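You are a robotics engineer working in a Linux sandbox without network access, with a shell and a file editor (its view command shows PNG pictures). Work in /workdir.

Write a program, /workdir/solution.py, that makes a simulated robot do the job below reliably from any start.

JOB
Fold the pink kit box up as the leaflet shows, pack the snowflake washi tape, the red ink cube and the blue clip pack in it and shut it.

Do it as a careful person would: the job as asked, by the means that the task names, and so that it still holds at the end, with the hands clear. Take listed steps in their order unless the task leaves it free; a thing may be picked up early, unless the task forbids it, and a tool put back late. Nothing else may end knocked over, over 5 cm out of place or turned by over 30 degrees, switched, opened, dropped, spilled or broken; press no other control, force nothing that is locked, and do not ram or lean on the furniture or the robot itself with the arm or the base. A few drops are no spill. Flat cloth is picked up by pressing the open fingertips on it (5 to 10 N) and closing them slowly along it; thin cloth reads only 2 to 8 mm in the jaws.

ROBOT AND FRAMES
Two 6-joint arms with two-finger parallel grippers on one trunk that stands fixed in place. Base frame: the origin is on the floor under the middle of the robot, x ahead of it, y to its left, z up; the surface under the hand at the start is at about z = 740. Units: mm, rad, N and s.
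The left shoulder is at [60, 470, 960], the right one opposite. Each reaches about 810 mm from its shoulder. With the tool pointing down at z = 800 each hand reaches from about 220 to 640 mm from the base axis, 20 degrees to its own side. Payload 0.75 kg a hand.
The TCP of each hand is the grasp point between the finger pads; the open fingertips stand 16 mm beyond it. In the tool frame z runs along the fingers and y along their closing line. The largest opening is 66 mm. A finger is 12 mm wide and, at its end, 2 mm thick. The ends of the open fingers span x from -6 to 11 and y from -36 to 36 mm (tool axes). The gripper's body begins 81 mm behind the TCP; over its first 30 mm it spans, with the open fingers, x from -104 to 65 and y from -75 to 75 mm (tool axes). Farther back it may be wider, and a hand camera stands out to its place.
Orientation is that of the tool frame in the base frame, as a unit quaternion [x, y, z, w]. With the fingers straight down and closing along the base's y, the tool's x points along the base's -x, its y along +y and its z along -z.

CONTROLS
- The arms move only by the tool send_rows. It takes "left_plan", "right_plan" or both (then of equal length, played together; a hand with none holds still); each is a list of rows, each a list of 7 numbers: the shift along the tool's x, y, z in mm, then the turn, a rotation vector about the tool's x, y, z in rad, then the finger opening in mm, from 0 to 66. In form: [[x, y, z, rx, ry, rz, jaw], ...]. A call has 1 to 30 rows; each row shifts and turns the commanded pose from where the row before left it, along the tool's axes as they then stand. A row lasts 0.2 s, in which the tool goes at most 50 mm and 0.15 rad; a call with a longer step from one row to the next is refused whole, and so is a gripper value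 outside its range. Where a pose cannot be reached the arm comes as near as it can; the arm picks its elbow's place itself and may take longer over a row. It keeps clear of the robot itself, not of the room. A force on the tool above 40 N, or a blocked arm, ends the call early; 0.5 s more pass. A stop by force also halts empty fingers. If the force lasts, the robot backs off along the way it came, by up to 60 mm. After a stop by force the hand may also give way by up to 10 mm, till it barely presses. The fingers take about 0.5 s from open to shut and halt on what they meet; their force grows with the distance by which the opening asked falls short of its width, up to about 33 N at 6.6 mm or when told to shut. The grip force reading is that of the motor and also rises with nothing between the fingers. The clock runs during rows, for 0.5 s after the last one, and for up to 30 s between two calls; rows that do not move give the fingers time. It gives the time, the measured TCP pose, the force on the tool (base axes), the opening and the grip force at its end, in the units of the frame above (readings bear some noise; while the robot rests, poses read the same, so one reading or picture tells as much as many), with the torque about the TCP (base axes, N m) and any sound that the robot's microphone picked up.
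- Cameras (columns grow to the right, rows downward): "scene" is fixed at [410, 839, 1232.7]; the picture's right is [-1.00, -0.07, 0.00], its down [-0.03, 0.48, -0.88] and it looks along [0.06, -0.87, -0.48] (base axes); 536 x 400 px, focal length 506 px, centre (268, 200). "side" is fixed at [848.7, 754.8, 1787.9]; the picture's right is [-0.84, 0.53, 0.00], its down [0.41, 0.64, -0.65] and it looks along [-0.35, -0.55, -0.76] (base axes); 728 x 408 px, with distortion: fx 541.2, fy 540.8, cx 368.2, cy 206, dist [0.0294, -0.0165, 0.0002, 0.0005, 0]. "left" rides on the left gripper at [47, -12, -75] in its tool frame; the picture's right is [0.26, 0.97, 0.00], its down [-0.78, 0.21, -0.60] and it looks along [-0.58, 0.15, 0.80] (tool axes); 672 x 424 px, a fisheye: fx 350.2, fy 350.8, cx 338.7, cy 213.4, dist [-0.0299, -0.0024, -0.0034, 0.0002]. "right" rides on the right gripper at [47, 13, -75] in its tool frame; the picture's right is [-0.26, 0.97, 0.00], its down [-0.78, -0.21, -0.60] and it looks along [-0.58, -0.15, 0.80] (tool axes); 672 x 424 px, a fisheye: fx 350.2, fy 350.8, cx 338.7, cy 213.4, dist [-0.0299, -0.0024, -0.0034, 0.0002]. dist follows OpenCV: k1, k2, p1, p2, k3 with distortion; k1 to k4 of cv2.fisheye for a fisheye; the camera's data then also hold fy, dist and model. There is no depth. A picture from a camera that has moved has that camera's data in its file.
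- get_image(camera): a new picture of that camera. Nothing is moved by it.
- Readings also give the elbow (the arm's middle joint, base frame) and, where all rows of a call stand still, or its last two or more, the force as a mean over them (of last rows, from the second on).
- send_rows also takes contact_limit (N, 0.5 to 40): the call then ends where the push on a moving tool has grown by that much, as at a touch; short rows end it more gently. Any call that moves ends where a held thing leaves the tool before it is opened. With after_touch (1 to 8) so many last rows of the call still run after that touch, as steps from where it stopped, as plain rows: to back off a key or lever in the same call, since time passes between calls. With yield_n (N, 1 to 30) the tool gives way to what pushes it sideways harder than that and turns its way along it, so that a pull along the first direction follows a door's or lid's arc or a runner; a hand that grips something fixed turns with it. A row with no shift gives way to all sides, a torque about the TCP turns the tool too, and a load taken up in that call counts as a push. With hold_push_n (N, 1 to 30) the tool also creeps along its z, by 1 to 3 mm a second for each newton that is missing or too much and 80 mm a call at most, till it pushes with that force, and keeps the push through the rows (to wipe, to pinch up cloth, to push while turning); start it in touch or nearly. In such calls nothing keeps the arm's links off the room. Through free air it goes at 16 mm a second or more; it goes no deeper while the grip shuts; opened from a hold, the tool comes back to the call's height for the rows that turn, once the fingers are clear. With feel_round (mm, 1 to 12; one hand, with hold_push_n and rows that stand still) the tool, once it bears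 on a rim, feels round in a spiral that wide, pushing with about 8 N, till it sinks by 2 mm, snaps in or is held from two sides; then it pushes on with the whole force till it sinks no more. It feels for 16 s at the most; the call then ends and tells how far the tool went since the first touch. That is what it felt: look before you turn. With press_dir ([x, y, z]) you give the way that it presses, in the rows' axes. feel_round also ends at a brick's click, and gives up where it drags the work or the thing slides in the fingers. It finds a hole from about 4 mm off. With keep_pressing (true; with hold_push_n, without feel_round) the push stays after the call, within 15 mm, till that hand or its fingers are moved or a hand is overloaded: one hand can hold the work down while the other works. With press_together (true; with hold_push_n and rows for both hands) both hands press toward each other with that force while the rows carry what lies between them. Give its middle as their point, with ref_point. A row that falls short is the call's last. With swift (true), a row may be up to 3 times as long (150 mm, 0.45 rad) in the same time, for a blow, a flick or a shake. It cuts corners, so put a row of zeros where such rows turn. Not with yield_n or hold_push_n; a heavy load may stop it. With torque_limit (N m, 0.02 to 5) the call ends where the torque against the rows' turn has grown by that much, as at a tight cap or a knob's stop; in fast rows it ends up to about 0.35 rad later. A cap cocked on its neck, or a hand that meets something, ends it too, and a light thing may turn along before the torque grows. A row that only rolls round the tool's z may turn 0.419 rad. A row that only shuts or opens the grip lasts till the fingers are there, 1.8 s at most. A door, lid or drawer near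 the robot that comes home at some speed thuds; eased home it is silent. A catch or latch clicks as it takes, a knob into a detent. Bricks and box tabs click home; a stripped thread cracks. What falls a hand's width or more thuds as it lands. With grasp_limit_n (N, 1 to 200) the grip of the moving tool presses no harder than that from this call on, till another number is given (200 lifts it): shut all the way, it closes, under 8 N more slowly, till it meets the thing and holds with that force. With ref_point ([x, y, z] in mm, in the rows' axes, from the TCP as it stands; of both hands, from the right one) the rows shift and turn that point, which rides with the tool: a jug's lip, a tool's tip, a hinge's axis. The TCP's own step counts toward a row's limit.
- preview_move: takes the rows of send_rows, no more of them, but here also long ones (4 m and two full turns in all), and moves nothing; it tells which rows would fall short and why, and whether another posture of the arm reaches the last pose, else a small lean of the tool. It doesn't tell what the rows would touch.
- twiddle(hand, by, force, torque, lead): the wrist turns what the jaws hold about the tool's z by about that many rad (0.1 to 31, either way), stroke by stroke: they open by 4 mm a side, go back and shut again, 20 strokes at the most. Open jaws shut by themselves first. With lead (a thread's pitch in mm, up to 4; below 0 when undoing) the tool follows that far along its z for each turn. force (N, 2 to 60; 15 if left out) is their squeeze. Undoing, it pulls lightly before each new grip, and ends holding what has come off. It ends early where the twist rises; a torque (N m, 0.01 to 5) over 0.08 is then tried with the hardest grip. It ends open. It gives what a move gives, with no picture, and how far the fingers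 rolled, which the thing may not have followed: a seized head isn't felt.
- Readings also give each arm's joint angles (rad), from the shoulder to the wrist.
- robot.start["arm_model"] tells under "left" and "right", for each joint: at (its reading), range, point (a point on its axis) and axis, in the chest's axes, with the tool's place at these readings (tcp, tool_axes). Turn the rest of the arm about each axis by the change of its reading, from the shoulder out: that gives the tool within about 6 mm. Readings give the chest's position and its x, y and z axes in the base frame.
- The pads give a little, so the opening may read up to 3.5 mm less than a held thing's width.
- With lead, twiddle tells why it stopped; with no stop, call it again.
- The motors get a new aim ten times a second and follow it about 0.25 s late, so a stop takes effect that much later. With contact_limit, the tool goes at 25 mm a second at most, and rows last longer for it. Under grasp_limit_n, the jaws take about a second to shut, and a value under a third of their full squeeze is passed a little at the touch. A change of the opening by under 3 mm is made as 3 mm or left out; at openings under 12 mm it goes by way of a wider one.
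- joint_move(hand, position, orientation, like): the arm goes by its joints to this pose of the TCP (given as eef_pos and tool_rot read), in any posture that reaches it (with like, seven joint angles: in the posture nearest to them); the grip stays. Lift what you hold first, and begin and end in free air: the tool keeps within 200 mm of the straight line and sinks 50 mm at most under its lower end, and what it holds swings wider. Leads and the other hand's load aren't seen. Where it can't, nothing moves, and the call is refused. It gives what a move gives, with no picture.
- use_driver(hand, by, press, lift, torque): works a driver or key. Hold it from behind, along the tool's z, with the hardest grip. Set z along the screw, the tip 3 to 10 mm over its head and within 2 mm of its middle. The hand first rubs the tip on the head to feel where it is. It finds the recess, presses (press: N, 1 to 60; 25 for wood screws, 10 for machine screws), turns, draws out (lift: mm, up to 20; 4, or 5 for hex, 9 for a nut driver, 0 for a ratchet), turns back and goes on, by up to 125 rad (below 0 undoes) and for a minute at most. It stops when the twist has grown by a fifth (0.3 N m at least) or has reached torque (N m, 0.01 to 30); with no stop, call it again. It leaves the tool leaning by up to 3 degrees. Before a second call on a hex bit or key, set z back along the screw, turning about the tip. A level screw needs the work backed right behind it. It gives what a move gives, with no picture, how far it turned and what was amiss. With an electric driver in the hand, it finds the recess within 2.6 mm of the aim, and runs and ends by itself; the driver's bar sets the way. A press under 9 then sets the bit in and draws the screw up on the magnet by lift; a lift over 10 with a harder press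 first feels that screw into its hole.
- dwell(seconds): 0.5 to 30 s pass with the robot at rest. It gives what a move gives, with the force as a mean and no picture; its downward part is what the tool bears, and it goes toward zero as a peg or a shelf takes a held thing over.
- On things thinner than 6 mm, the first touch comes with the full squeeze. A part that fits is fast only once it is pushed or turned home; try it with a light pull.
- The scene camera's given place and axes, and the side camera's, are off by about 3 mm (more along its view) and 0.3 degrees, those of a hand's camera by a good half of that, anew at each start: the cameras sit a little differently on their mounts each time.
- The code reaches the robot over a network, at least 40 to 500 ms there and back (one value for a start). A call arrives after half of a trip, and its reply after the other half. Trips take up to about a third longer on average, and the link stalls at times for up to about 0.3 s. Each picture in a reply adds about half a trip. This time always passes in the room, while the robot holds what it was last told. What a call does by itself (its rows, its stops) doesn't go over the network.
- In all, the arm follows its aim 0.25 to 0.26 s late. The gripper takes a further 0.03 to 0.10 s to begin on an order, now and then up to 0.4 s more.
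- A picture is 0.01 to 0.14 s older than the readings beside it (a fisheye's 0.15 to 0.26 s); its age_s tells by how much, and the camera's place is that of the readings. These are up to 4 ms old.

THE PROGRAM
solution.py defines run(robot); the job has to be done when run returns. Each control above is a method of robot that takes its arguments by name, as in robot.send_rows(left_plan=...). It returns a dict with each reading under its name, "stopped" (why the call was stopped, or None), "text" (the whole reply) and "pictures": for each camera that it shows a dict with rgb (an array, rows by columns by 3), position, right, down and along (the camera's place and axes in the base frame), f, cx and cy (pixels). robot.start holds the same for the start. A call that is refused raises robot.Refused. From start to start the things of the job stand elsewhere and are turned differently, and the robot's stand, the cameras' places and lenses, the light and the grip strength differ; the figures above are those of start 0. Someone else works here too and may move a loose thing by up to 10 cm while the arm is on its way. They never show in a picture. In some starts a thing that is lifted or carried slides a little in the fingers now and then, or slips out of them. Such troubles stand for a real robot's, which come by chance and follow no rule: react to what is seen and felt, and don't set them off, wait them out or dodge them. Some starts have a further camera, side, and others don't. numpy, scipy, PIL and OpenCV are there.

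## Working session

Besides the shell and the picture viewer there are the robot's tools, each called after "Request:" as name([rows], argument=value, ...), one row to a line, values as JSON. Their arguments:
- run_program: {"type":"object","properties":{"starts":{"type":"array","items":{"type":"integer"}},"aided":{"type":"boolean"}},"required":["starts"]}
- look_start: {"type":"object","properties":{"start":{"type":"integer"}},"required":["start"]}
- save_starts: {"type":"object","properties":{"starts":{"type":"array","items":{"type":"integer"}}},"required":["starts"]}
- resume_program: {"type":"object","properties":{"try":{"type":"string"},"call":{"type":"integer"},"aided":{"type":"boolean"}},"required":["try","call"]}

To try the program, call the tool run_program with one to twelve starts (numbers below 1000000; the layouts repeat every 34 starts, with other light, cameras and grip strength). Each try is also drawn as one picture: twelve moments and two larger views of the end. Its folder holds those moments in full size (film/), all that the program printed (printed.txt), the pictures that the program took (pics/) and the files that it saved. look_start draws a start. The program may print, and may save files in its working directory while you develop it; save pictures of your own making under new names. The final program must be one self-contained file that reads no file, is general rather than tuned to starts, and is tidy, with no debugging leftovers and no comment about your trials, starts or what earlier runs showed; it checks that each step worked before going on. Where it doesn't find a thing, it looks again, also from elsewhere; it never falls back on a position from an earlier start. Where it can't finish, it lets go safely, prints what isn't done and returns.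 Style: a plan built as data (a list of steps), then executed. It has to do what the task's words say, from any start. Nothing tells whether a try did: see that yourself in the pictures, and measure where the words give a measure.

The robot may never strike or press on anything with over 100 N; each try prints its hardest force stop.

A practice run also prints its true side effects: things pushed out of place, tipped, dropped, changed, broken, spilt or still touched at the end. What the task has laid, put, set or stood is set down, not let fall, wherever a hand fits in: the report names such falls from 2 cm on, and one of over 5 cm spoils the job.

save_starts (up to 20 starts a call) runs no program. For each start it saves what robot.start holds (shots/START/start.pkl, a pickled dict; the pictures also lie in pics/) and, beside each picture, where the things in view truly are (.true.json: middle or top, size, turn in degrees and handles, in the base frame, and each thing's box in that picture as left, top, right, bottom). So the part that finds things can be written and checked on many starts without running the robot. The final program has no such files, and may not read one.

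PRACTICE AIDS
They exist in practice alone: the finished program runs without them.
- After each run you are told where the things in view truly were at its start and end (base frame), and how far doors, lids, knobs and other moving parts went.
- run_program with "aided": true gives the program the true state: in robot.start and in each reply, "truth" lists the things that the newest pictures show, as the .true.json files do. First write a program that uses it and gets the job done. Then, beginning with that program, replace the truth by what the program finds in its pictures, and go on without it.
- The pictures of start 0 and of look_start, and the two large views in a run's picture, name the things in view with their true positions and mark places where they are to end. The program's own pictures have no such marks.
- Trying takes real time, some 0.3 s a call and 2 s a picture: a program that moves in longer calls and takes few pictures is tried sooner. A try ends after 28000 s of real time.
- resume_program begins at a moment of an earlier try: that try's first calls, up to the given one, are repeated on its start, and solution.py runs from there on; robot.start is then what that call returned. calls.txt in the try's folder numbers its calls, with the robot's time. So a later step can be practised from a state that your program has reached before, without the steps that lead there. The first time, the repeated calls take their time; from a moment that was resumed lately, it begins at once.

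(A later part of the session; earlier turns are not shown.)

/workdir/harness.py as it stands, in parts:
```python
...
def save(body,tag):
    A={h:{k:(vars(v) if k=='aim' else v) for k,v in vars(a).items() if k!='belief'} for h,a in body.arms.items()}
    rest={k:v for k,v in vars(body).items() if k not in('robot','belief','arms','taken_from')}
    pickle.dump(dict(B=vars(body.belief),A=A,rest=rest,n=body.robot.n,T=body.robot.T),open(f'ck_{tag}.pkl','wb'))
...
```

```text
truly, at the end (base frame, mm): pink kit box middle [342.0, 54.0, 741.0], turned 0.0 degrees; snowflake washi tape middle [316.0, 81.0, 752.0], turned -37.0 degrees; pink kit box inside top [342.0, 55.0, 743.0], turned 0.0 degrees; red ink cube middle [314.0, 27.0, 752.0], turned 89.0 degrees; blue clip pack middle [369.0, 48.0, 752.0], turned -179.0 degrees; pink kit box back wall middle [342.0, 121.0, 765.0], turned to 87.2 degrees (shut 90.0, open 0.0); pink kit box left back ear middle [292.0, 117.0, 765.0], turned to 89.4 degrees (shut 90.0, open 0.0); goods board middle [413.0, -156.0, 744.0], turned 122.0 degrees; pink kit box right back ear middle [392.0, 117.0, 765.0], turned to 89.4 degrees (shut 90.0, open 0.0); pink kit box lid middle [342.0, 61.0, 789.0], turned to 91.9 degrees (shut 90.0, open 0.0); pink kit box left lid wing middle [270.0, 57.0, 772.0], turned to 90.2 degrees (shut 90.0, open 0.0); pink kit box left side middle [266.0, 53.0, 765.0], turned to 89.3 degrees (shut 90.0, open 0.0); pink kit box right lid wing middle [414.0, 58.0, 772.0], turned to 90.6 degrees (shut 90.0, open 0.0); pink kit box right side middle [419.0, 54.0, 765.0], turned to 89.3 degrees (shut 90.0, open 0.0)
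truly, parts that move: pink kit box left front ear turns from 90 (shut) to 0 (open) degrees: -0 at the start, -16.1 to 145.5 on the way, 89.6 at the end; pink kit box inner wall turns from 90 (shut) to 0 (open) degrees: 0 at the start, -0.5 to 106.2 on the way, 89.4 at the end; pink kit box wall top turns from 90 (shut) to 0 (open) degrees: -0 at the start, -0.9 to 92 on the way, 89.7 at the end; pink kit box front wall turns from 90 (shut) to 0 (open) degrees: -0 at the start, -3.7 to 90.6 on the way, 89.4 at the end; pink kit box left side turns from 90 (shut) to 0 (open) degrees: -0 at the start, -0.1 to 141.9 on the way, 89.3 at the end; pink kit box left back ear turns from 90 (shut) to 0 (open) degrees: 0 at the start, -16 to 146.4 on the way, 89.4 at the end; pink kit box right front ear turns from 90 (shut) to 0 (open) degrees: -0 at the start, -6.5 to 146.9 on the way, 89.6 at the end; pink kit box back wall turns from 90 (shut) to 0 (open) degrees: -0 at the start, -2.2 to 90.6 on the way, 87.2 at the end
The box is folded, packed and shut.

start 152: the program ran to its end; ended at 1290 s after 608 calls; force stops 0; side effects: none; picture: runs/066_start152/film.png
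truly, at the start (base frame, mm): pink kit box middle [392.0, 213.0, 741.0], turned -63.0 degrees; snowflake washi tape middle [287.0, -100.0, 757.0], turned 107.0 degrees; pink kit box inside top [394.0, 214.0, 743.0], turned -63.0 degrees; red ink cube middle [366.0, -90.0, 757.0], turned -85.0 degrees; blue clip pack middle [443.0, -106.0, 757.0], turned -99.0 degrees; goods board middle [365.0, -98.0, 744.0], turned -93.0 degrees; pink kit box front wall middle [312.0, 172.0, 741.0], turned to -0.0 degrees (shut 90.0, open 0.0); pink kit box right front ear middle [355.0, 82.0, 741.0], turned to -0.0 degrees (shut 90.0, open 0.0); pink kit box wall top middle [288.0, 160.0, 741.0], turned to -0.0 degrees (shut 90.0, open 0.0); pink kit box left side middle [347.0, 302.0, 741.0], turned to -0.0 degrees (shut 90.0, open 0.0); pink kit box right side middle [438.0, 124.0, 741.0], turned to -0.0 degrees (shut 90.0, open 0.0); pink kit box back wall middle [473.0, 254.0, 741.0], turned to -0.0 degrees (shut 90.0, open 0.0); pink kit box inner wall middle [264.0, 148.0, 741.0], turned to 0.0 degrees (shut 90.0, open 0.0); pink kit box left front ear middle [264.0, 260.0, 741.0], turned to -0.0 degrees (shut 90.0, open 0.0); pink kit box left back ear middle [427.0, 343.0, 741.0], turned to 0.0 degrees (shut 90.0, open 0.0); pink kit box right back ear middle [518.0, 165.0, 741.0], turned to 0.0 degrees (shut 90.0, open 0.0)
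truly, at the end (base frame, mm): pink kit box middle [343.0, 53.0, 741.0], turned 1.0 degrees; snowflake washi tape middle [320.0, 79.0, 752.0], turned 34.0 degrees; pink kit box inside top [343.0, 55.0, 743.0], turned 1.0 degrees; red ink cube middle [319.0, 30.0, 752.0], turned -89.0 degrees; blue clip pack middle [371.0, 48.0, 752.0], turned -179.0 degrees; pink kit box back wall middle [342.0, 121.0, 765.0], turned to 87.2 degrees (shut 90.0, open 0.0); pink kit box left back ear middle [292.0, 116.0, 765.0], turned to 89.4 degrees (shut 90.0, open 0.0); pink kit box right back ear middle [392.0, 117.0, 765.0], turned to 89.4 degrees (shut 90.0, open 0.0); goods board middle [360.0, -107.0, 744.0], turned -106.0 degrees; pink kit box lid middle [343.0, 61.0, 789.0], turned to 91.9 degrees (shut 90.0, open 0.0); pink kit box left lid wing middle [271.0, 57.0, 772.0], turned to 91.4 degrees (shut 90.0, open 0.0); pink kit box left side middle [266.0, 52.0, 765.0], turned to 89.3 degrees (shut 90.0, open 0.0); pink kit box right lid wing middle [414.0, 58.0, 772.0], turned to 91.1 degrees (shut 90.0, open 0.0); pink kit box right side middle [419.0, 54.0, 765.0], turned to 89.3 degrees (shut 90.0, open 0.0)
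truly, parts that move: pink kit box front wall turns from 90 (shut) to 0 (open) degrees: -0 at the start, -1.9 to 91.2 on the way, 89.4 at the end; pink kit box right front ear turns from 90 (shut) to 0 (open) degrees: -0 at the start, -6.7 to 146.8 on the way, 89.6 at the end; pink kit box wall top turns from 90 (shut) to 0 (open) degrees: -0 at the start, -1.1 to 94.6 on the way, 89.8 at the end; pink kit box left side turns from 90 (shut) to 0 (open) degrees: -0 at the start, -0 to 141.9 on the way, 89.3 at the end; pink kit box right side turns from 90 (shut) to 0 (open) degrees: -0 at the start, -0 to 137.7 on the way, 89.3 at the end; pink kit box back wall turns from 90 (shut) to 0 (open) degrees: -0 at the start, -4 to 90.6 on the way, 87.2 at the end; pink kit box inner wall turns from 90 (shut) to 0 (open) degrees: 0 at the start, -0.7 to 110.2 on the way, 89.3 at the end; pink kit box left front ear turns from 90 (shut) to 0 (open) degrees: -0 at the start, -16.1 to 146.1 on the way, 89.6 at the end
The box is folded, packed and shut.

start 153: the program ran to its end; ended at 1410 s after 674 calls; force stops 0; side effects: none; picture: runs/066_start153/film.png
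truly, at the start (base frame, mm): pink kit box middle [330.0, 228.0, 741.0], turned -70.0 degrees; snowflake washi tape middle [356.0, -4.0, 757.0], turned 12.0 degrees; pink kit box inside top [332.0, 229.0, 743.0], turned -70.0 degrees; red ink cube middle [358.0, -83.0, 757.0], turned -180.0 degrees; blue clip pack middle [336.0, -159.0, 757.0], turned 166.0 degrees; goods board middle [350.0, -82.0, 744.0], turned 172.0 degrees; pink kit box back wall middle [415.0, 258.0, 741.0], turned to -0.0 degrees (shut 90.0, open 0.0); pink kit box left side middle [297.0, 323.0, 741.0], turned to -0.0 degrees (shut 90.0, open 0.0); pink kit box front wall middle [245.0, 198.0, 741.0], turned to -0.0 degrees (shut 90.0, open 0.0); pink kit box left back ear middle [381.0, 352.0, 741.0], turned to 0.0 degrees (shut 90.0, open 0.0); pink kit box right side middle [364.0, 134.0, 741.0], turned to -0.0 degrees (shut 90.0, open 0.0); pink kit box right back ear middle [448.0, 164.0, 741.0], turned to 0.0 degrees (shut 90.0, open 0.0); pink kit box wall top middle [220.0, 189.0, 741.0], turned to -0.0 degrees (shut 90.0, open 0.0); pink kit box left front ear middle [210.0, 292.0, 741.0], turned to -0.0 degrees (shut 90.0, open 0.0); pink kit box right front ear middle [277.0, 103.0, 741.0], turned to -0.0 degrees (shut 90.0, open 0.0); pink kit box lid middle [495.0, 287.0, 741.0], turned to -0.0 degrees (shut 90.0, open 0.0)
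truly, at the end (base frame, mm): pink kit box middle [344.0, 140.0, 741.0], turned 2.0 degrees; snowflake washi tape middle [322.0, 169.0, 752.0], turned 19.0 degrees; pink kit box inside top [344.0, 142.0, 743.0], turned 2.0 degrees; red ink cube middle [320.0, 111.0, 752.0], turned -178.0 degrees; blue clip pack middle [380.0, 136.0, 752.0], turned -178.0 degrees; pink kit box back wall middle [342.0, 208.0, 765.0], turned to 87.2 degrees (shut 90.0, open 0.0); pink kit box left back ear middle [292.0, 202.0, 765.0], turned to 89.4 degrees (shut 90.0, open 0.0); pink kit box right back ear middle [393.0, 205.0, 765.0], turned to 89.4 degrees (shut 90.0, open 0.0); pink kit box lid middle [344.0, 147.0, 789.0], turned to 92.2 degrees (shut 90.0, open 0.0); pink kit box left lid wing middle [272.0, 142.0, 772.0], turned to 90.0 degrees (shut 90.0, open 0.0); pink kit box left side middle [268.0, 138.0, 765.0], turned to 89.3 degrees (shut 90.0, open 0.0); pink kit box right lid wing middle [416.0, 147.0, 772.0], turned to 90.0 degrees (shut 90.0, open 0.0); pink kit box right side middle [421.0, 143.0, 765.0], turned to 89.3 degrees (shut 90.0, open 0.0); pink kit box wall top middle [346.0, 77.0, 789.0], turned to 90.3 degrees (shut 90.0, open 0.0); pink kit box lid flap middle [346.0, 85.0, 771.0], turned to 87.3 degrees (shut 90.0, open 0.0); pink kit box front wall middle [346.0, 73.0, 765.0], turned to 89.4 degrees (shut 90.0, open 0.0)
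truly, parts that move: pink kit box back wall turns from 90 (shut) to 0 (open) degrees: -0 at the start, -4.5 to 90.6 on the way, 87.2 at the end; pink kit box left side turns from 90 (shut) to 0 (open) degrees: -0 at the start, -0 to 142.5 on the way, 89.3 at the end; pink kit box front wall turns from 90 (shut) to 0 (open) degrees: -0 at the start, -0 to 91.2 on the way, 89.4 at the end; pink kit box left back ear turns from 90 (shut) to 0 (open) degrees: 0 at the start, -17.9 to 146.1 on the way, 89.4 at the end; pink kit box right side turns from 90 (shut) to 0 (open) degrees: -0 at the start, -0.3 to 137.7 on the way, 89.3 at the end; pink kit box right back ear turns from 90 (shut) to 0 (open) degrees: 0 at the start, -6.6 to 146.8 on the way, 89.4 at the end; pink kit box wall top turns from 90 (shut) to 0 (open) degrees: -0 at the start, -1.1 to 97.3 on the way, 90.3 at the end; pink kit box left front ear turns from 90 (shut) to 0 (open) degrees: -0 at the start, -17.9 to 145.4 on the way, 89.6 at the end
While trying to pack the clip pack: the box is not where it was
The box is folded, packed and shut.

start 154: the program ran to its end; ended at 1393 s after 606 calls; force stops 0; side effects: none; picture: runs/066_start154/film.png
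truly, at the start (base frame, mm): pink kit box middle [441.0, 251.0, 741.0], turned -63.0 degrees; snowflake washi tape middle [460.0, -159.0, 757.0], turned -98.0 degrees; pink kit box inside top [443.0, 252.0, 743.0], turned -63.0 degrees; red ink cube middle [385.0, -133.0, 757.0], turned 70.0 degrees; blue clip pack middle [322.0, -86.0, 757.0], turned 56.0 degrees; pink kit box left side middle [396.0, 341.0, 741.0], turned to -0.0 degrees (shut 90.0, open 0.0); pink kit box left front ear middle [313.0, 299.0, 741.0], turned to -0.0 degrees (shut 90.0, open 0.0); pink kit box front wall middle [361.0, 210.0, 741.0], turned to -0.0 degrees (shut 90.0, open 0.0); pink kit box left back ear middle [476.0, 381.0, 741.0], turned to 0.0 degrees (shut 90.0, open 0.0); pink kit box back wall middle [521.0, 293.0, 741.0], turned to -0.0 degrees (shut 90.0, open 0.0); pink kit box wall top middle [337.0, 198.0, 741.0], turned to -0.0 degrees (shut 90.0, open 0.0); goods board middle [389.0, -126.0, 744.0], turned 62.0 degrees; pink kit box inner wall middle [313.0, 186.0, 741.0], turned to 0.0 degrees (shut 90.0, open 0.0); pink kit box right side middle [487.0, 162.0, 741.0], turned to -0.0 degrees (shut 90.0, open 0.0); pink kit box right front ear middle [404.0, 120.0, 741.0], turned to -0.0 degrees (shut 90.0, open 0.0); pink kit box right back ear middle [566.0, 203.0, 741.0], turned to 0.0 degrees (shut 90.0, open 0.0)
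truly, at the end (base frame, mm): pink kit box middle [345.0, 77.0, 741.0], turned 1.0 degrees; snowflake washi tape middle [319.0, 103.0, 752.0], turned -98.0 degrees; pink kit box inside top [345.0, 79.0, 743.0], turned 1.0 degrees; red ink cube middle [320.0, 53.0, 752.0], turned 91.0 degrees; blue clip pack middle [373.0, 71.0, 752.0], turned 1.0 degrees; pink kit box back wall middle [344.0, 145.0, 765.0], turned to 87.4 degrees (shut 90.0, open 0.0); pink kit box left back ear middle [294.0, 140.0, 765.0], turned to 89.4 degrees (shut 90.0, open 0.0); pink kit box lid middle [345.0, 84.0, 787.0], turned to 93.9 degrees (shut 90.0, open 0.0); goods board middle [386.0, -129.0, 744.0], turned 64.0 degrees; pink kit box left lid wing middle [273.0, 81.0, 769.0], turned to 90.3 degrees (shut 90.0, open 0.0); pink kit box left side middle [268.0, 76.0, 765.0], turned to 89.4 degrees (shut 90.0, open 0.0); pink kit box right lid wing middle [417.0, 83.0, 769.0], turned to 90.7 degrees (shut 90.0, open 0.0); pink kit box right side middle [422.0, 78.0, 765.0], turned to 89.4 degrees (shut 90.0, open 0.0); pink kit box wall top middle [346.0, 13.0, 789.0], turned to 89.1 degrees (shut 90.0, open 0.0); pink kit box lid flap middle [346.0, 22.0, 767.0], turned to 85.7 degrees (shut 90.0, open 0.0)
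truly, parts that move: pink kit box left side turns from 90 (shut) to 0 (open) degrees: -0 at the start, -0 to 142.9 on the way, 89.4 at the end; pink kit box left front ear turns from 90 (shut) to 0 (open) degrees: -0 at the start, -18.9 to 145.7 on the way, 89.6 at the end; pink kit box front wall turns from 90 (shut) to 0 (open) degrees: -0 at the start, -2.6 to 91 on the way, 89.4 at the end; pink kit box left back ear turns from 90 (shut) to 0 (open) degrees: 0 at the start, -18.8 to 145.9 on the way, 89.4 at the end; pink kit box back wall turns from 90 (shut) to 0 (open) degrees: -0 at the start, -3.9 to 90.6 on the way, 87.4 at the end; pink kit box wall top turns from 90 (shut) to 0 (open) degrees: -0 at the start, -1 to 97.7 on the way, 89.1 at the end; pink kit box inner wall turns from 90 (shut) to 0 (open) degrees: 0 at the start, -0.7 to 110 on the way, 90 at the end; pink kit box right side turns from 90 (shut) to 0 (open) degrees: -0 at the start, -0 to 139.2 on the way, 89.4 at the end
The box is folded, packed and shut.

start 155: the program ran to its end; ended at 1383 s after 654 calls; force stops 0; side effects: none; picture: runs/066_start155/film.png
truly, at the start (base frame, mm): pink kit box middle [411.0, 219.0, 741.0], turned 7.0 degrees; snowflake washi tape middle [485.0, -61.0, 757.0], turned -85.0 degrees; pink kit box inside top [410.0, 220.0, 743.0], turned 7.0 degrees; red ink cube middle [407.0, -53.0, 757.0], turned 83.0 degrees; blue clip pack middle [335.0, -21.0, 757.0], turned 69.0 degrees; pink kit box right lid wing middle [478.0, 406.0, 741.0], turned to 0.0 degrees (shut 90.0, open 0.0); pink kit box right back ear middle [499.0, 320.0, 741.0], turned to 0.0 degrees (shut 90.0, open 0.0); pink kit box lid middle [389.0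, 393.0, 741.0], turned to -0.0 degrees (shut 90.0, open 0.0); pink kit box back wall middle [400.0, 308.0, 741.0], turned to -0.0 degrees (shut 90.0, open 0.0); pink kit box lid flap middle [379.0, 472.0, 741.0], turned to 0.0 degrees (shut 90.0, open 0.0); pink kit box right side middle [510.0, 231.0, 741.0], turned to -0.0 degrees (shut 90.0, open 0.0); goods board middle [409.0, -45.0, 744.0], turned 75.0 degrees; pink kit box left lid wing middle [300.0, 384.0, 741.0], turned to 0.0 degrees (shut 90.0, open 0.0); pink kit box left back ear middle [300.0, 295.0, 741.0], turned to 0.0 degrees (shut 90.0, open 0.0); pink kit box inner wall middle [428.0, 76.0, 741.0], turned to 0.0 degrees (shut 90.0, open 0.0); pink kit box left side middle [311.0, 206.0, 741.0], turned to -0.0 degrees (shut 90.0, open 0.0)
truly, at the end (base frame, mm): pink kit box middle [335.0, 136.0, 741.0], turned 1.0 degrees; snowflake washi tape middle [312.0, 164.0, 752.0], turned -97.0 degrees; pink kit box inside top [335.0, 138.0, 743.0], turned 1.0 degrees; red ink cube middle [308.0, 115.0, 752.0], turned 92.0 degrees; blue clip pack middle [369.0, 131.0, 752.0], turned 1.0 degrees; pink kit box back wall middle [334.0, 204.0, 765.0], turned to 87.2 degrees (shut 90.0, open 0.0); pink kit box left back ear middle [283.0, 198.0, 765.0], turned to 89.4 degrees (shut 90.0, open 0.0); pink kit box right back ear middle [384.0, 200.0, 765.0], turned to 89.4 degrees (shut 90.0, open 0.0); pink kit box lid middle [335.0, 143.0, 789.0], turned to 92.0 degrees (shut 90.0, open 0.0); pink kit box left lid wing middle [263.0, 138.0, 772.0], turned to 90.2 degrees (shut 90.0, open 0.0); pink kit box left side middle [258.0, 134.0, 765.0], turned to 89.3 degrees (shut 90.0, open 0.0); pink kit box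 right lid wing middle [407.0, 141.0, 772.0], turned to 91.0 degrees (shut 90.0, open 0.0); pink kit box right side middle [412.0, 137.0, 765.0], turned to 89.3 degrees (shut 90.0, open 0.0); pink kit box wall top middle [336.0, 72.0, 789.0], turned to 90.5 degrees (shut 90.0, open 0.0); pink kit box lid flap middle [336.0, 81.0, 771.0], turned to 87.4 degrees (shut 90.0, open 0.0); pink kit box inner wall middle [336.0, 76.0, 765.0], turned to 88.6 degrees (shut 90.0, open 0.0)
truly, parts that move: pink kit box right lid wing turns from 90 (shut) to 0 (open) degrees: 0 at the start, 0 to 157 on the way, 91 at the end; pink kit box right back ear turns from 90 (shut) to 0 (open) degrees: 0 at the start, -8 to 145.5 on the way, 89.4 at the end; pink kit box lid turns from 90 (shut) to 0 (open) degrees: -0 at the start, -0 to 92 on the way, 92 at the end; pink kit box back wall turns from 90 (shut) to 0 (open) degrees: -0 at the start, -3.6 to 90.6 on the way, 87.2 at the end; pink kit box lid flap turns from 90 (shut) to 0 (open) degrees: 0 at the start, -15.7 to 117.1 on the way, 87.4 at the end; pink kit box right side turns from 90 (shut) to 0 (open) degrees: -0 at the start, -0 to 138.4 on the way, 89.3 at the end; pink kit box left lid wing turns from 90 (shut) to 0 (open) degrees: 0 at the start, 0 to 155.5 on the way, 90.2 at the end; pink kit box left back ear turns from 90 (shut) to 0 (open) degrees: 0 at the start, -17.4 to 146.1 on the way, 89.4 at the end
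The box is folded, packed and shut.

start 156: the program ran to its end; ended at 1320 s after 636 calls; force stops 0; side effects: none; picture: runs/066_start156/film.png
truly, at the start (base frame, mm): pink kit box middle [377.0, 192.0, 741.0], turned -84.0 degrees; snowflake washi tape middle [358.0, -37.0, 757.0], turned 10.0 degrees; pink kit box inside top [379.0, 192.0, 743.0], turned -84.0 degrees; red ink cube middle [357.0, -117.0, 757.0], turned 178.0 degrees; blue clip pack middle [332.0, -191.0, 757.0], turned 164.0 degrees; goods board middle [350.0, -115.0, 744.0], turned 170.0 degrees; pink kit box right front ear middle [297.0, 82.0, 741.0], turned to -0.0 degrees (shut 90.0, open 0.0); pink kit box front wall middle [288.0, 182.0, 741.0], turned to -0.0 degrees (shut 90.0, open 0.0); pink kit box right side middle [388.0, 92.0, 741.0], turned to -0.0 degrees (shut 90.0, open 0.0); pink kit box wall top middle [261.0, 179.0, 741.0], turned to -0.0 degrees (shut 90.0, open 0.0); pink kit box inner wall middle [235.0, 176.0, 741.0], turned to 0.0 degrees (shut 90.0, open 0.0); pink kit box right back ear middle [478.0, 102.0, 741.0], turned to 0.0 degrees (shut 90.0, open 0.0); pink kit box back wall middle [467.0, 202.0, 741.0], turned to -0.0 degrees (shut 90.0, open 0.0); pink kit box left front ear middle [274.0, 281.0, 741.0], turned to -0.0 degrees (shut 90.0, open 0.0); pink kit box left side middle [366.0, 291.0, 741.0], turned to -0.0 degrees (shut 90.0, open 0.0); pink kit box left back ear middle [455.0, 301.0, 741.0], turned to 0.0 degrees (shut 90.0, open 0.0)
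truly, at the end (base frame, mm): pink kit box middle [337.0, 110.0, 741.0], turned 1.0 degrees; pink kit box inside top [337.0, 112.0, 743.0], turned 1.0 degrees; pink kit box back wall middle [336.0, 178.0, 765.0], turned to 87.3 degrees (shut 90.0, open 0.0); pink kit box left back ear middle [286.0, 172.0, 765.0], turned to 89.4 degrees (shut 90.0, open 0.0); pink kit box right back ear middle [386.0, 174.0, 765.0], turned to 89.4 degrees (shut 90.0, open 0.0); pink kit box lid middle [337.0, 117.0, 788.0], turned to 93.4 degrees (shut 90.0, open 0.0); pink kit box left lid wing middle [265.0, 113.0, 770.0], turned to 90.5 degrees (shut 90.0, open 0.0); pink kit box left side middle [260.0, 108.0, 765.0], turned to 89.4 degrees (shut 90.0, open 0.0); pink kit box right lid wing middle [409.0, 116.0, 770.0], turned to 90.7 degrees (shut 90.0, open 0.0); pink kit box right side middle [414.0, 111.0, 765.0], turned to 89.4 degrees (shut 90.0, open 0.0); goods board middle [350.0, -112.0, 744.0], turned 179.0 degrees; pink kit box wall top middle [338.0, 46.0, 788.0], turned to 91.3 degrees (shut 90.0, open 0.0); pink kit box lid flap middle [338.0, 55.0, 768.0], turned to 86.2 degrees (shut 90.0, open 0.0); pink kit box inner wall middle [338.0, 50.0, 765.0], turned to 87.8 degrees (shut 90.0, open 0.0); pink kit box left front ear middle [291.0, 46.0, 765.0], turned to 89.6 degrees (shut 90.0, open 0.0); pink kit box front wall middle [339.0, 43.0, 765.0], turned to 89.4 degrees (shut 90.0, open 0.0)
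truly, parts that move: pink kit box right front ear turns from 90 (shut) to 0 (open) degrees: -0 at the start, -8.9 to 145.8 on the way, 89.6 at the end; pink kit box front wall turns from 90 (shut) to 0 (open) degrees: -0 at the start, -1.8 to 91.1 on the way, 89.4 at the end; pink kit box right side turns from 90 (shut) to 0 (open) degrees: -0 at the start, -0 to 138.8 on the way, 89.4 at the end; pink kit box wall top turns from 90 (shut) to 0 (open) degrees: -0 at the start, -0.9 to 97.5 on the way, 91.3 at the end; pink kit box inner wall turns from 90 (shut) to 0 (open) degrees: 0 at the start, -0.4 to 105.4 on the way, 87.8 at the end; pink kit box right back ear turns from 90 (shut) to 0 (open) degrees: 0 at the start, -8.9 to 145.9 on the way, 89.4 at the end; pink kit box back wall turns from 90 (shut) to 0 (open) degrees: -0 at the start, -2.8 to 90.6 on the way, 87.3 at the end; pink kit box left front ear turns from 90 (shut) to 0 (open) degrees: -0 at the start, -21 to 145.2 on the way, 89.6 at the end
While trying to fold the right front ear in: there is no room for both hands
The box is folded, packed and shut.

start 157: the program ran to its end; ended at 1487 s after 747 calls; force stops 0; side effects: none; picture: runs/066_start157/film.png
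truly, at the start (base frame, mm): pink kit box middle [405.0, 166.0, 741.0], turned -86.0 degrees; snowflake washi tape middle [365.0, -176.0, 757.0], turned 169.0 degrees; pink kit box inside top [407.0, 166.0, 743.0], turned -86.0 degrees; red ink cube middle [394.0, -103.0, 757.0], turned -23.0 degrees; blue clip pack middle [445.0, -42.0, 757.0], turned -37.0 degrees; goods board middle [401.0, -107.0, 744.0], turned -31.0 degrees; pink kit box right front ear middle [319.0, 60.0, 741.0], turned to -0.0 degrees (shut 90.0, open 0.0); pink kit box right side middle [412.0, 66.0, 741.0], turned to -0.0 degrees (shut 90.0, open 0.0); pink kit box wall top middle [288.0, 158.0, 741.0], turned to -0.0 degrees (shut 90.0, open 0.0); pink kit box front wall middle [315.0, 160.0, 741.0], turned to -0.0 degrees (shut 90.0, open 0.0); pink kit box inner wall middle [261.0, 156.0, 741.0], turned to 0.0 degrees (shut 90.0, open 0.0); pink kit box left front ear middle [306.0, 259.0, 741.0], turned to -0.0 degrees (shut 90.0, open 0.0); pink kit box right back ear middle [501.0, 72.0, 741.0], turned to 0.0 degrees (shut 90.0, open 0.0); pink kit box left side middle [398.0, 266.0, 741.0], turned to -0.0 degrees (shut 90.0, open 0.0); pink kit box back wall middle [495.0, 172.0, 741.0], turned to -0.0 degrees (shut 90.0, open 0.0); pink kit box left back ear middle [487.0, 272.0, 741.0], turned to 0.0 degrees (shut 90.0, open 0.0)
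truly, at the end (base frame, mm): pink kit box middle [333.0, 126.0, 741.0], turned 2.0 degrees; snowflake washi tape middle [313.0, 159.0, 752.0], turned 166.0 degrees; pink kit box inside top [333.0, 127.0, 743.0], turned 2.0 degrees; red ink cube middle [306.0, 103.0, 752.0], turned 2.0 degrees; pink kit box back wall middle [331.0, 193.0, 765.0], turned to 87.4 degrees (shut 90.0, open 0.0); pink kit box left back ear middle [281.0, 188.0, 765.0], turned to 89.4 degrees (shut 90.0, open 0.0); pink kit box right back ear middle [381.0, 190.0, 765.0], turned to 89.4 degrees (shut 90.0, open 0.0); pink kit box lid middle [333.0, 133.0, 787.0], turned to 93.7 degrees (shut 90.0, open 0.0); pink kit box left lid wing middle [260.0, 128.0, 770.0], turned to 87.8 degrees (shut 90.0, open 0.0); pink kit box left side middle [256.0, 123.0, 765.0], turned to 89.4 degrees (shut 90.0, open 0.0); pink kit box right lid wing middle [405.0, 132.0, 770.0], turned to 90.6 degrees (shut 90.0, open 0.0); pink kit box right side middle [410.0, 128.0, 765.0], turned to 89.4 degrees (shut 90.0, open 0.0); pink kit box wall top middle [335.0, 62.0, 789.0], turned to 90.5 degrees (shut 90.0, open 0.0); pink kit box lid flap middle [334.0, 70.0, 767.0], turned to 85.9 degrees (shut 90.0, open 0.0); goods board middle [399.0, -101.0, 744.0], turned -33.0 degrees; pink kit box front wall middle [335.0, 59.0, 765.0], turned to 89.4 degrees (shut 90.0, open 0.0)
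truly, parts that move: pink kit box right front ear turns from 90 (shut) to 0 (open) degrees: -0 at the start, -8.3 to 147.5 on the way, 89.6 at the end; pink kit box right side turns from 90 (shut) to 0 (open) degrees: -0 at the start, -0 to 138.5 on the way, 89.4 at the end; pink kit box wall top turns from 90 (shut) to 0 (open) degrees: -0 at the start, -0.9 to 96.8 on the way, 90.5 at the end; pink kit box front wall turns from 90 (shut) to 0 (open) degrees: -0 at the start, -1.3 to 91.3 on the way, 89.4 at the end; pink kit box inner wall turns from 90 (shut) to 0 (open) degrees: 0 at the start, -0.6 to 108.7 on the way, 90.9 at the end; pink kit box left front ear turns from 90 (shut) to 0 (open) degrees: -0 at the start, -14.6 to 146.2 on the way, 89.6 at the end; pink kit box right back ear turns from 90 (shut) to 0 (open) degrees: 0 at the start, -8.3 to 145.8 on the way, 89.4 at the end; pink kit box left side turns from 90 (shut) to 0 (open) degrees: -0 at the start, -0 to 141.5 on the way, 89.4 at the end
While trying to pack the ink cube: the move was stopped: stopped in row 4 (right hand): the held thing left the tool; the commanded pose is now the measured one
The box is folded, packed and shut.
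```

```bash
cd /workdir && cmp solution.py runs/066_start157/solution.py && echo same && cat > chk.py <<'P'
"chk.py RUN STARTS : the last pictures of the right hand before the lid is shut"
import sys,glob
from PIL import Image,ImageDraw
run,ss=sys.argv[1],sys.argv[2:];w,h=336,212;n=6
W=Image.new('RGB',(w*n,h*2*len(ss)))
for i,s in enumerate(ss):
    fs=sorted(glob.glob(f'runs/{run}_start{s}/pics/*_right.png'))[-12:]
    for j,f in enumerate(fs):
        im=Image.open(f).convert('RGB').resize((w,h));ImageDraw.Draw(im).text((3,3),s+' '+f.split('/')[-1],fill=(255,255,0));W.paste(im,((j%n)*w,(2*i+j//n)*h))
W.save('v/chk.png')
P
python chk.py 066 146 156 157
```

```text
same
```

View /workdir/v/chk.png

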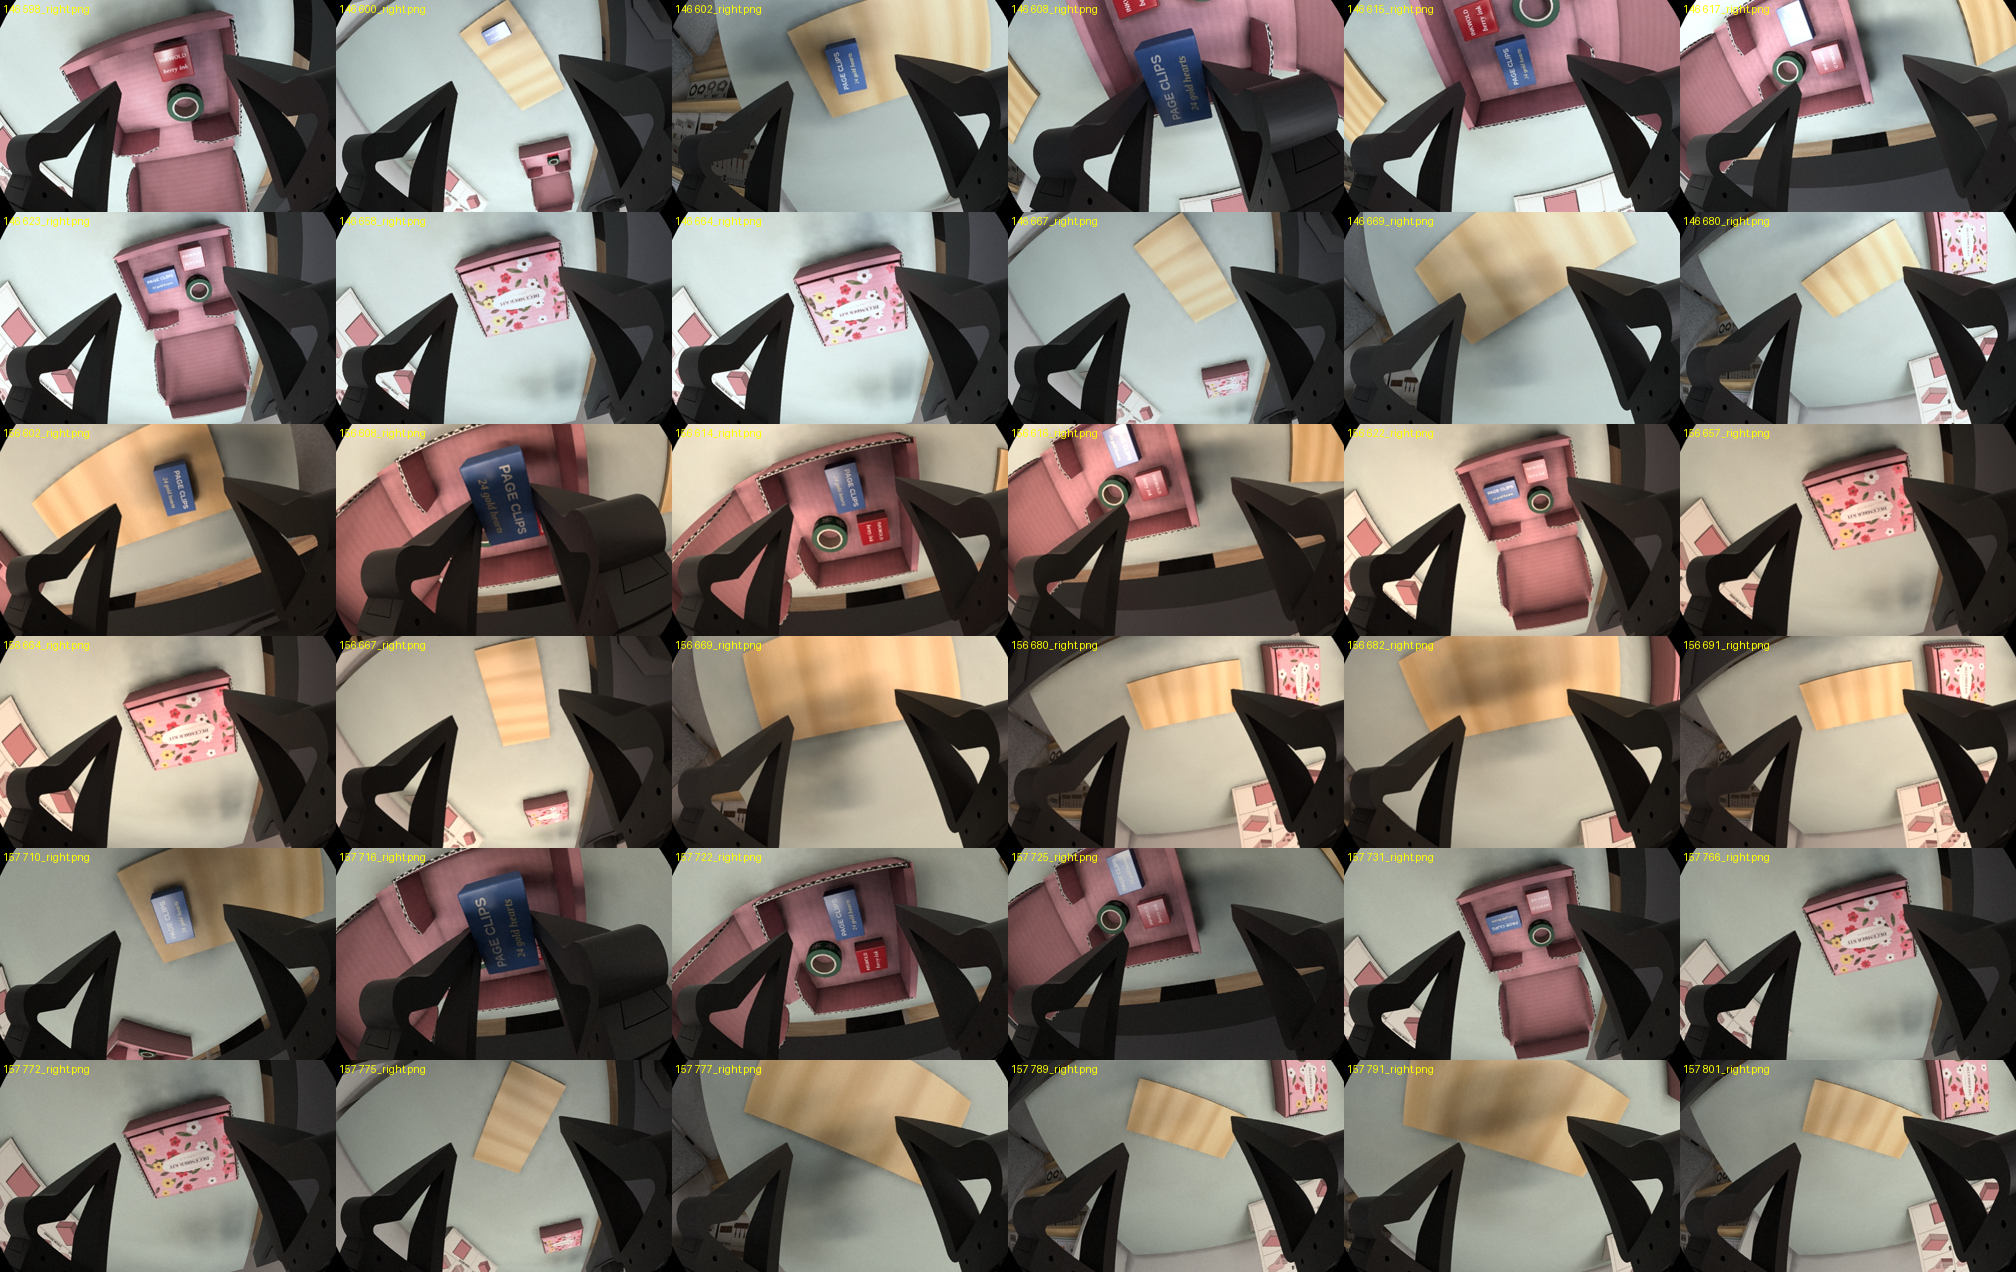

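```bash
cd /workdir && python - <<'P'
import glob
from PIL import Image,ImageDraw
w,h=280,177
rows=[('062',s,-10,-3) for s in (135,136,143,144)]+[('066',148,-19,-12),('066',153,-19,-12),('066',157,-22,-15)]
W=Image.new('RGB',(w*7,h*len(rows)))
for i,(run,s,a,b) in enumerate(rows):
    for j,f in enumerate(sorted(glob.glob(f'runs/{run}_start{s}/pics/*_right.png'))[a:b]):
        im=Image.open(f).convert('RGB').resize((w,h));ImageDraw.Draw(im).text((3,3),f'{s} '+f.split('/')[-1],fill=(255,255,0));W.paste(im,(j*w,i*h))
W.save('v/chk.png')
P
grep -n "#" solution.py | cut -c1-130; sed -n 1,30p solution.py; grep -n "print(" solution.py; python -m pyflakes solution.py 2>&1 | head
```

```text
55:# ---------------------------------------------------------------- The arms' geometry
109:# ---------------------------------------------------------------- The box
129:# The flat blank, x to the box's right and y toward its lid: parent, a point of the crease, the way from the
130:# crease out over the panel, and the outline, counter-clockwise.
222:# ---------------------------------------------------------------- The goods and their board
249:# Where the goods go in the box, and the direction in which the fingers close on them there.
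254:# ---------------------------------------------------------------- Pictures
419:# ---------------------------------------------------------------- What is known of the box and the arms
559:# ---------------------------------------------------------------- Moving the arms
563:# How far each joint rests behind its command: by its load, by friction, by friction that grows with the load, and else.
780:# ---------------------------------------------------------------- Keeping clear
788:# The gripper's rail, wrist and camera brackets: from and to along x, half their width, from and to behind the tips.
889:# ---------------------------------------------------------------- Ways about a crease
1023:# Where to press on a flat panel to tow the blank, and how little the blank then swings round (a radius of gyration).
1046:# ---------------------------------------------------------------- Skills
1710:# ---------------------------------------------------------------- The goods and their board
1991:# ---------------------------------------------------------------- The plan
1993:# Places of the box's base at which both arms have room for a step.
2015:# Spots of the base on which one hand may hold the blank down while the other folds a wall.
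"""Folds the pink kit box as its leaflet shows, packs the three goods and shuts the lid.

A model of the blank, panel by panel, is fitted to the pink edges in the pictures. The fit gives the box's place, the
angle of each fold and the errors of the arms, so it both guides each step and shows whether the step has worked.
The steps stand in PLAN at the end of the file. Lengths are in mm, folds in degrees, places and joints in rad.
"""

import re
from dataclasses import dataclass, field, replace
from typing import Callable

import cv2
import numpy as np
from scipy.spatial.transform import Rotation

UP = np.array([0.0, 0.0, 1.0])
TABLE = 740.0


def unit(v):
    v = np.asarray(v, float)
    return v / (np.linalg.norm(v, axis=-1, keepdims=True) + 1e-12)


def turn(v):
    return Rotation.from_rotvec(v).as_matrix()


def rotvec(R):
    return Rotation.from_matrix(R).as_rotvec()
2078:            print(f"While trying to {step.what}: {trouble}")
2092:            print(f"While taking the hands away: {trouble}")
2093:    print("Not done: " + "; ".join(step.what for step in left) if left else "The box is folded, packed and shut.")
python3.13: No module named pyflakes
```

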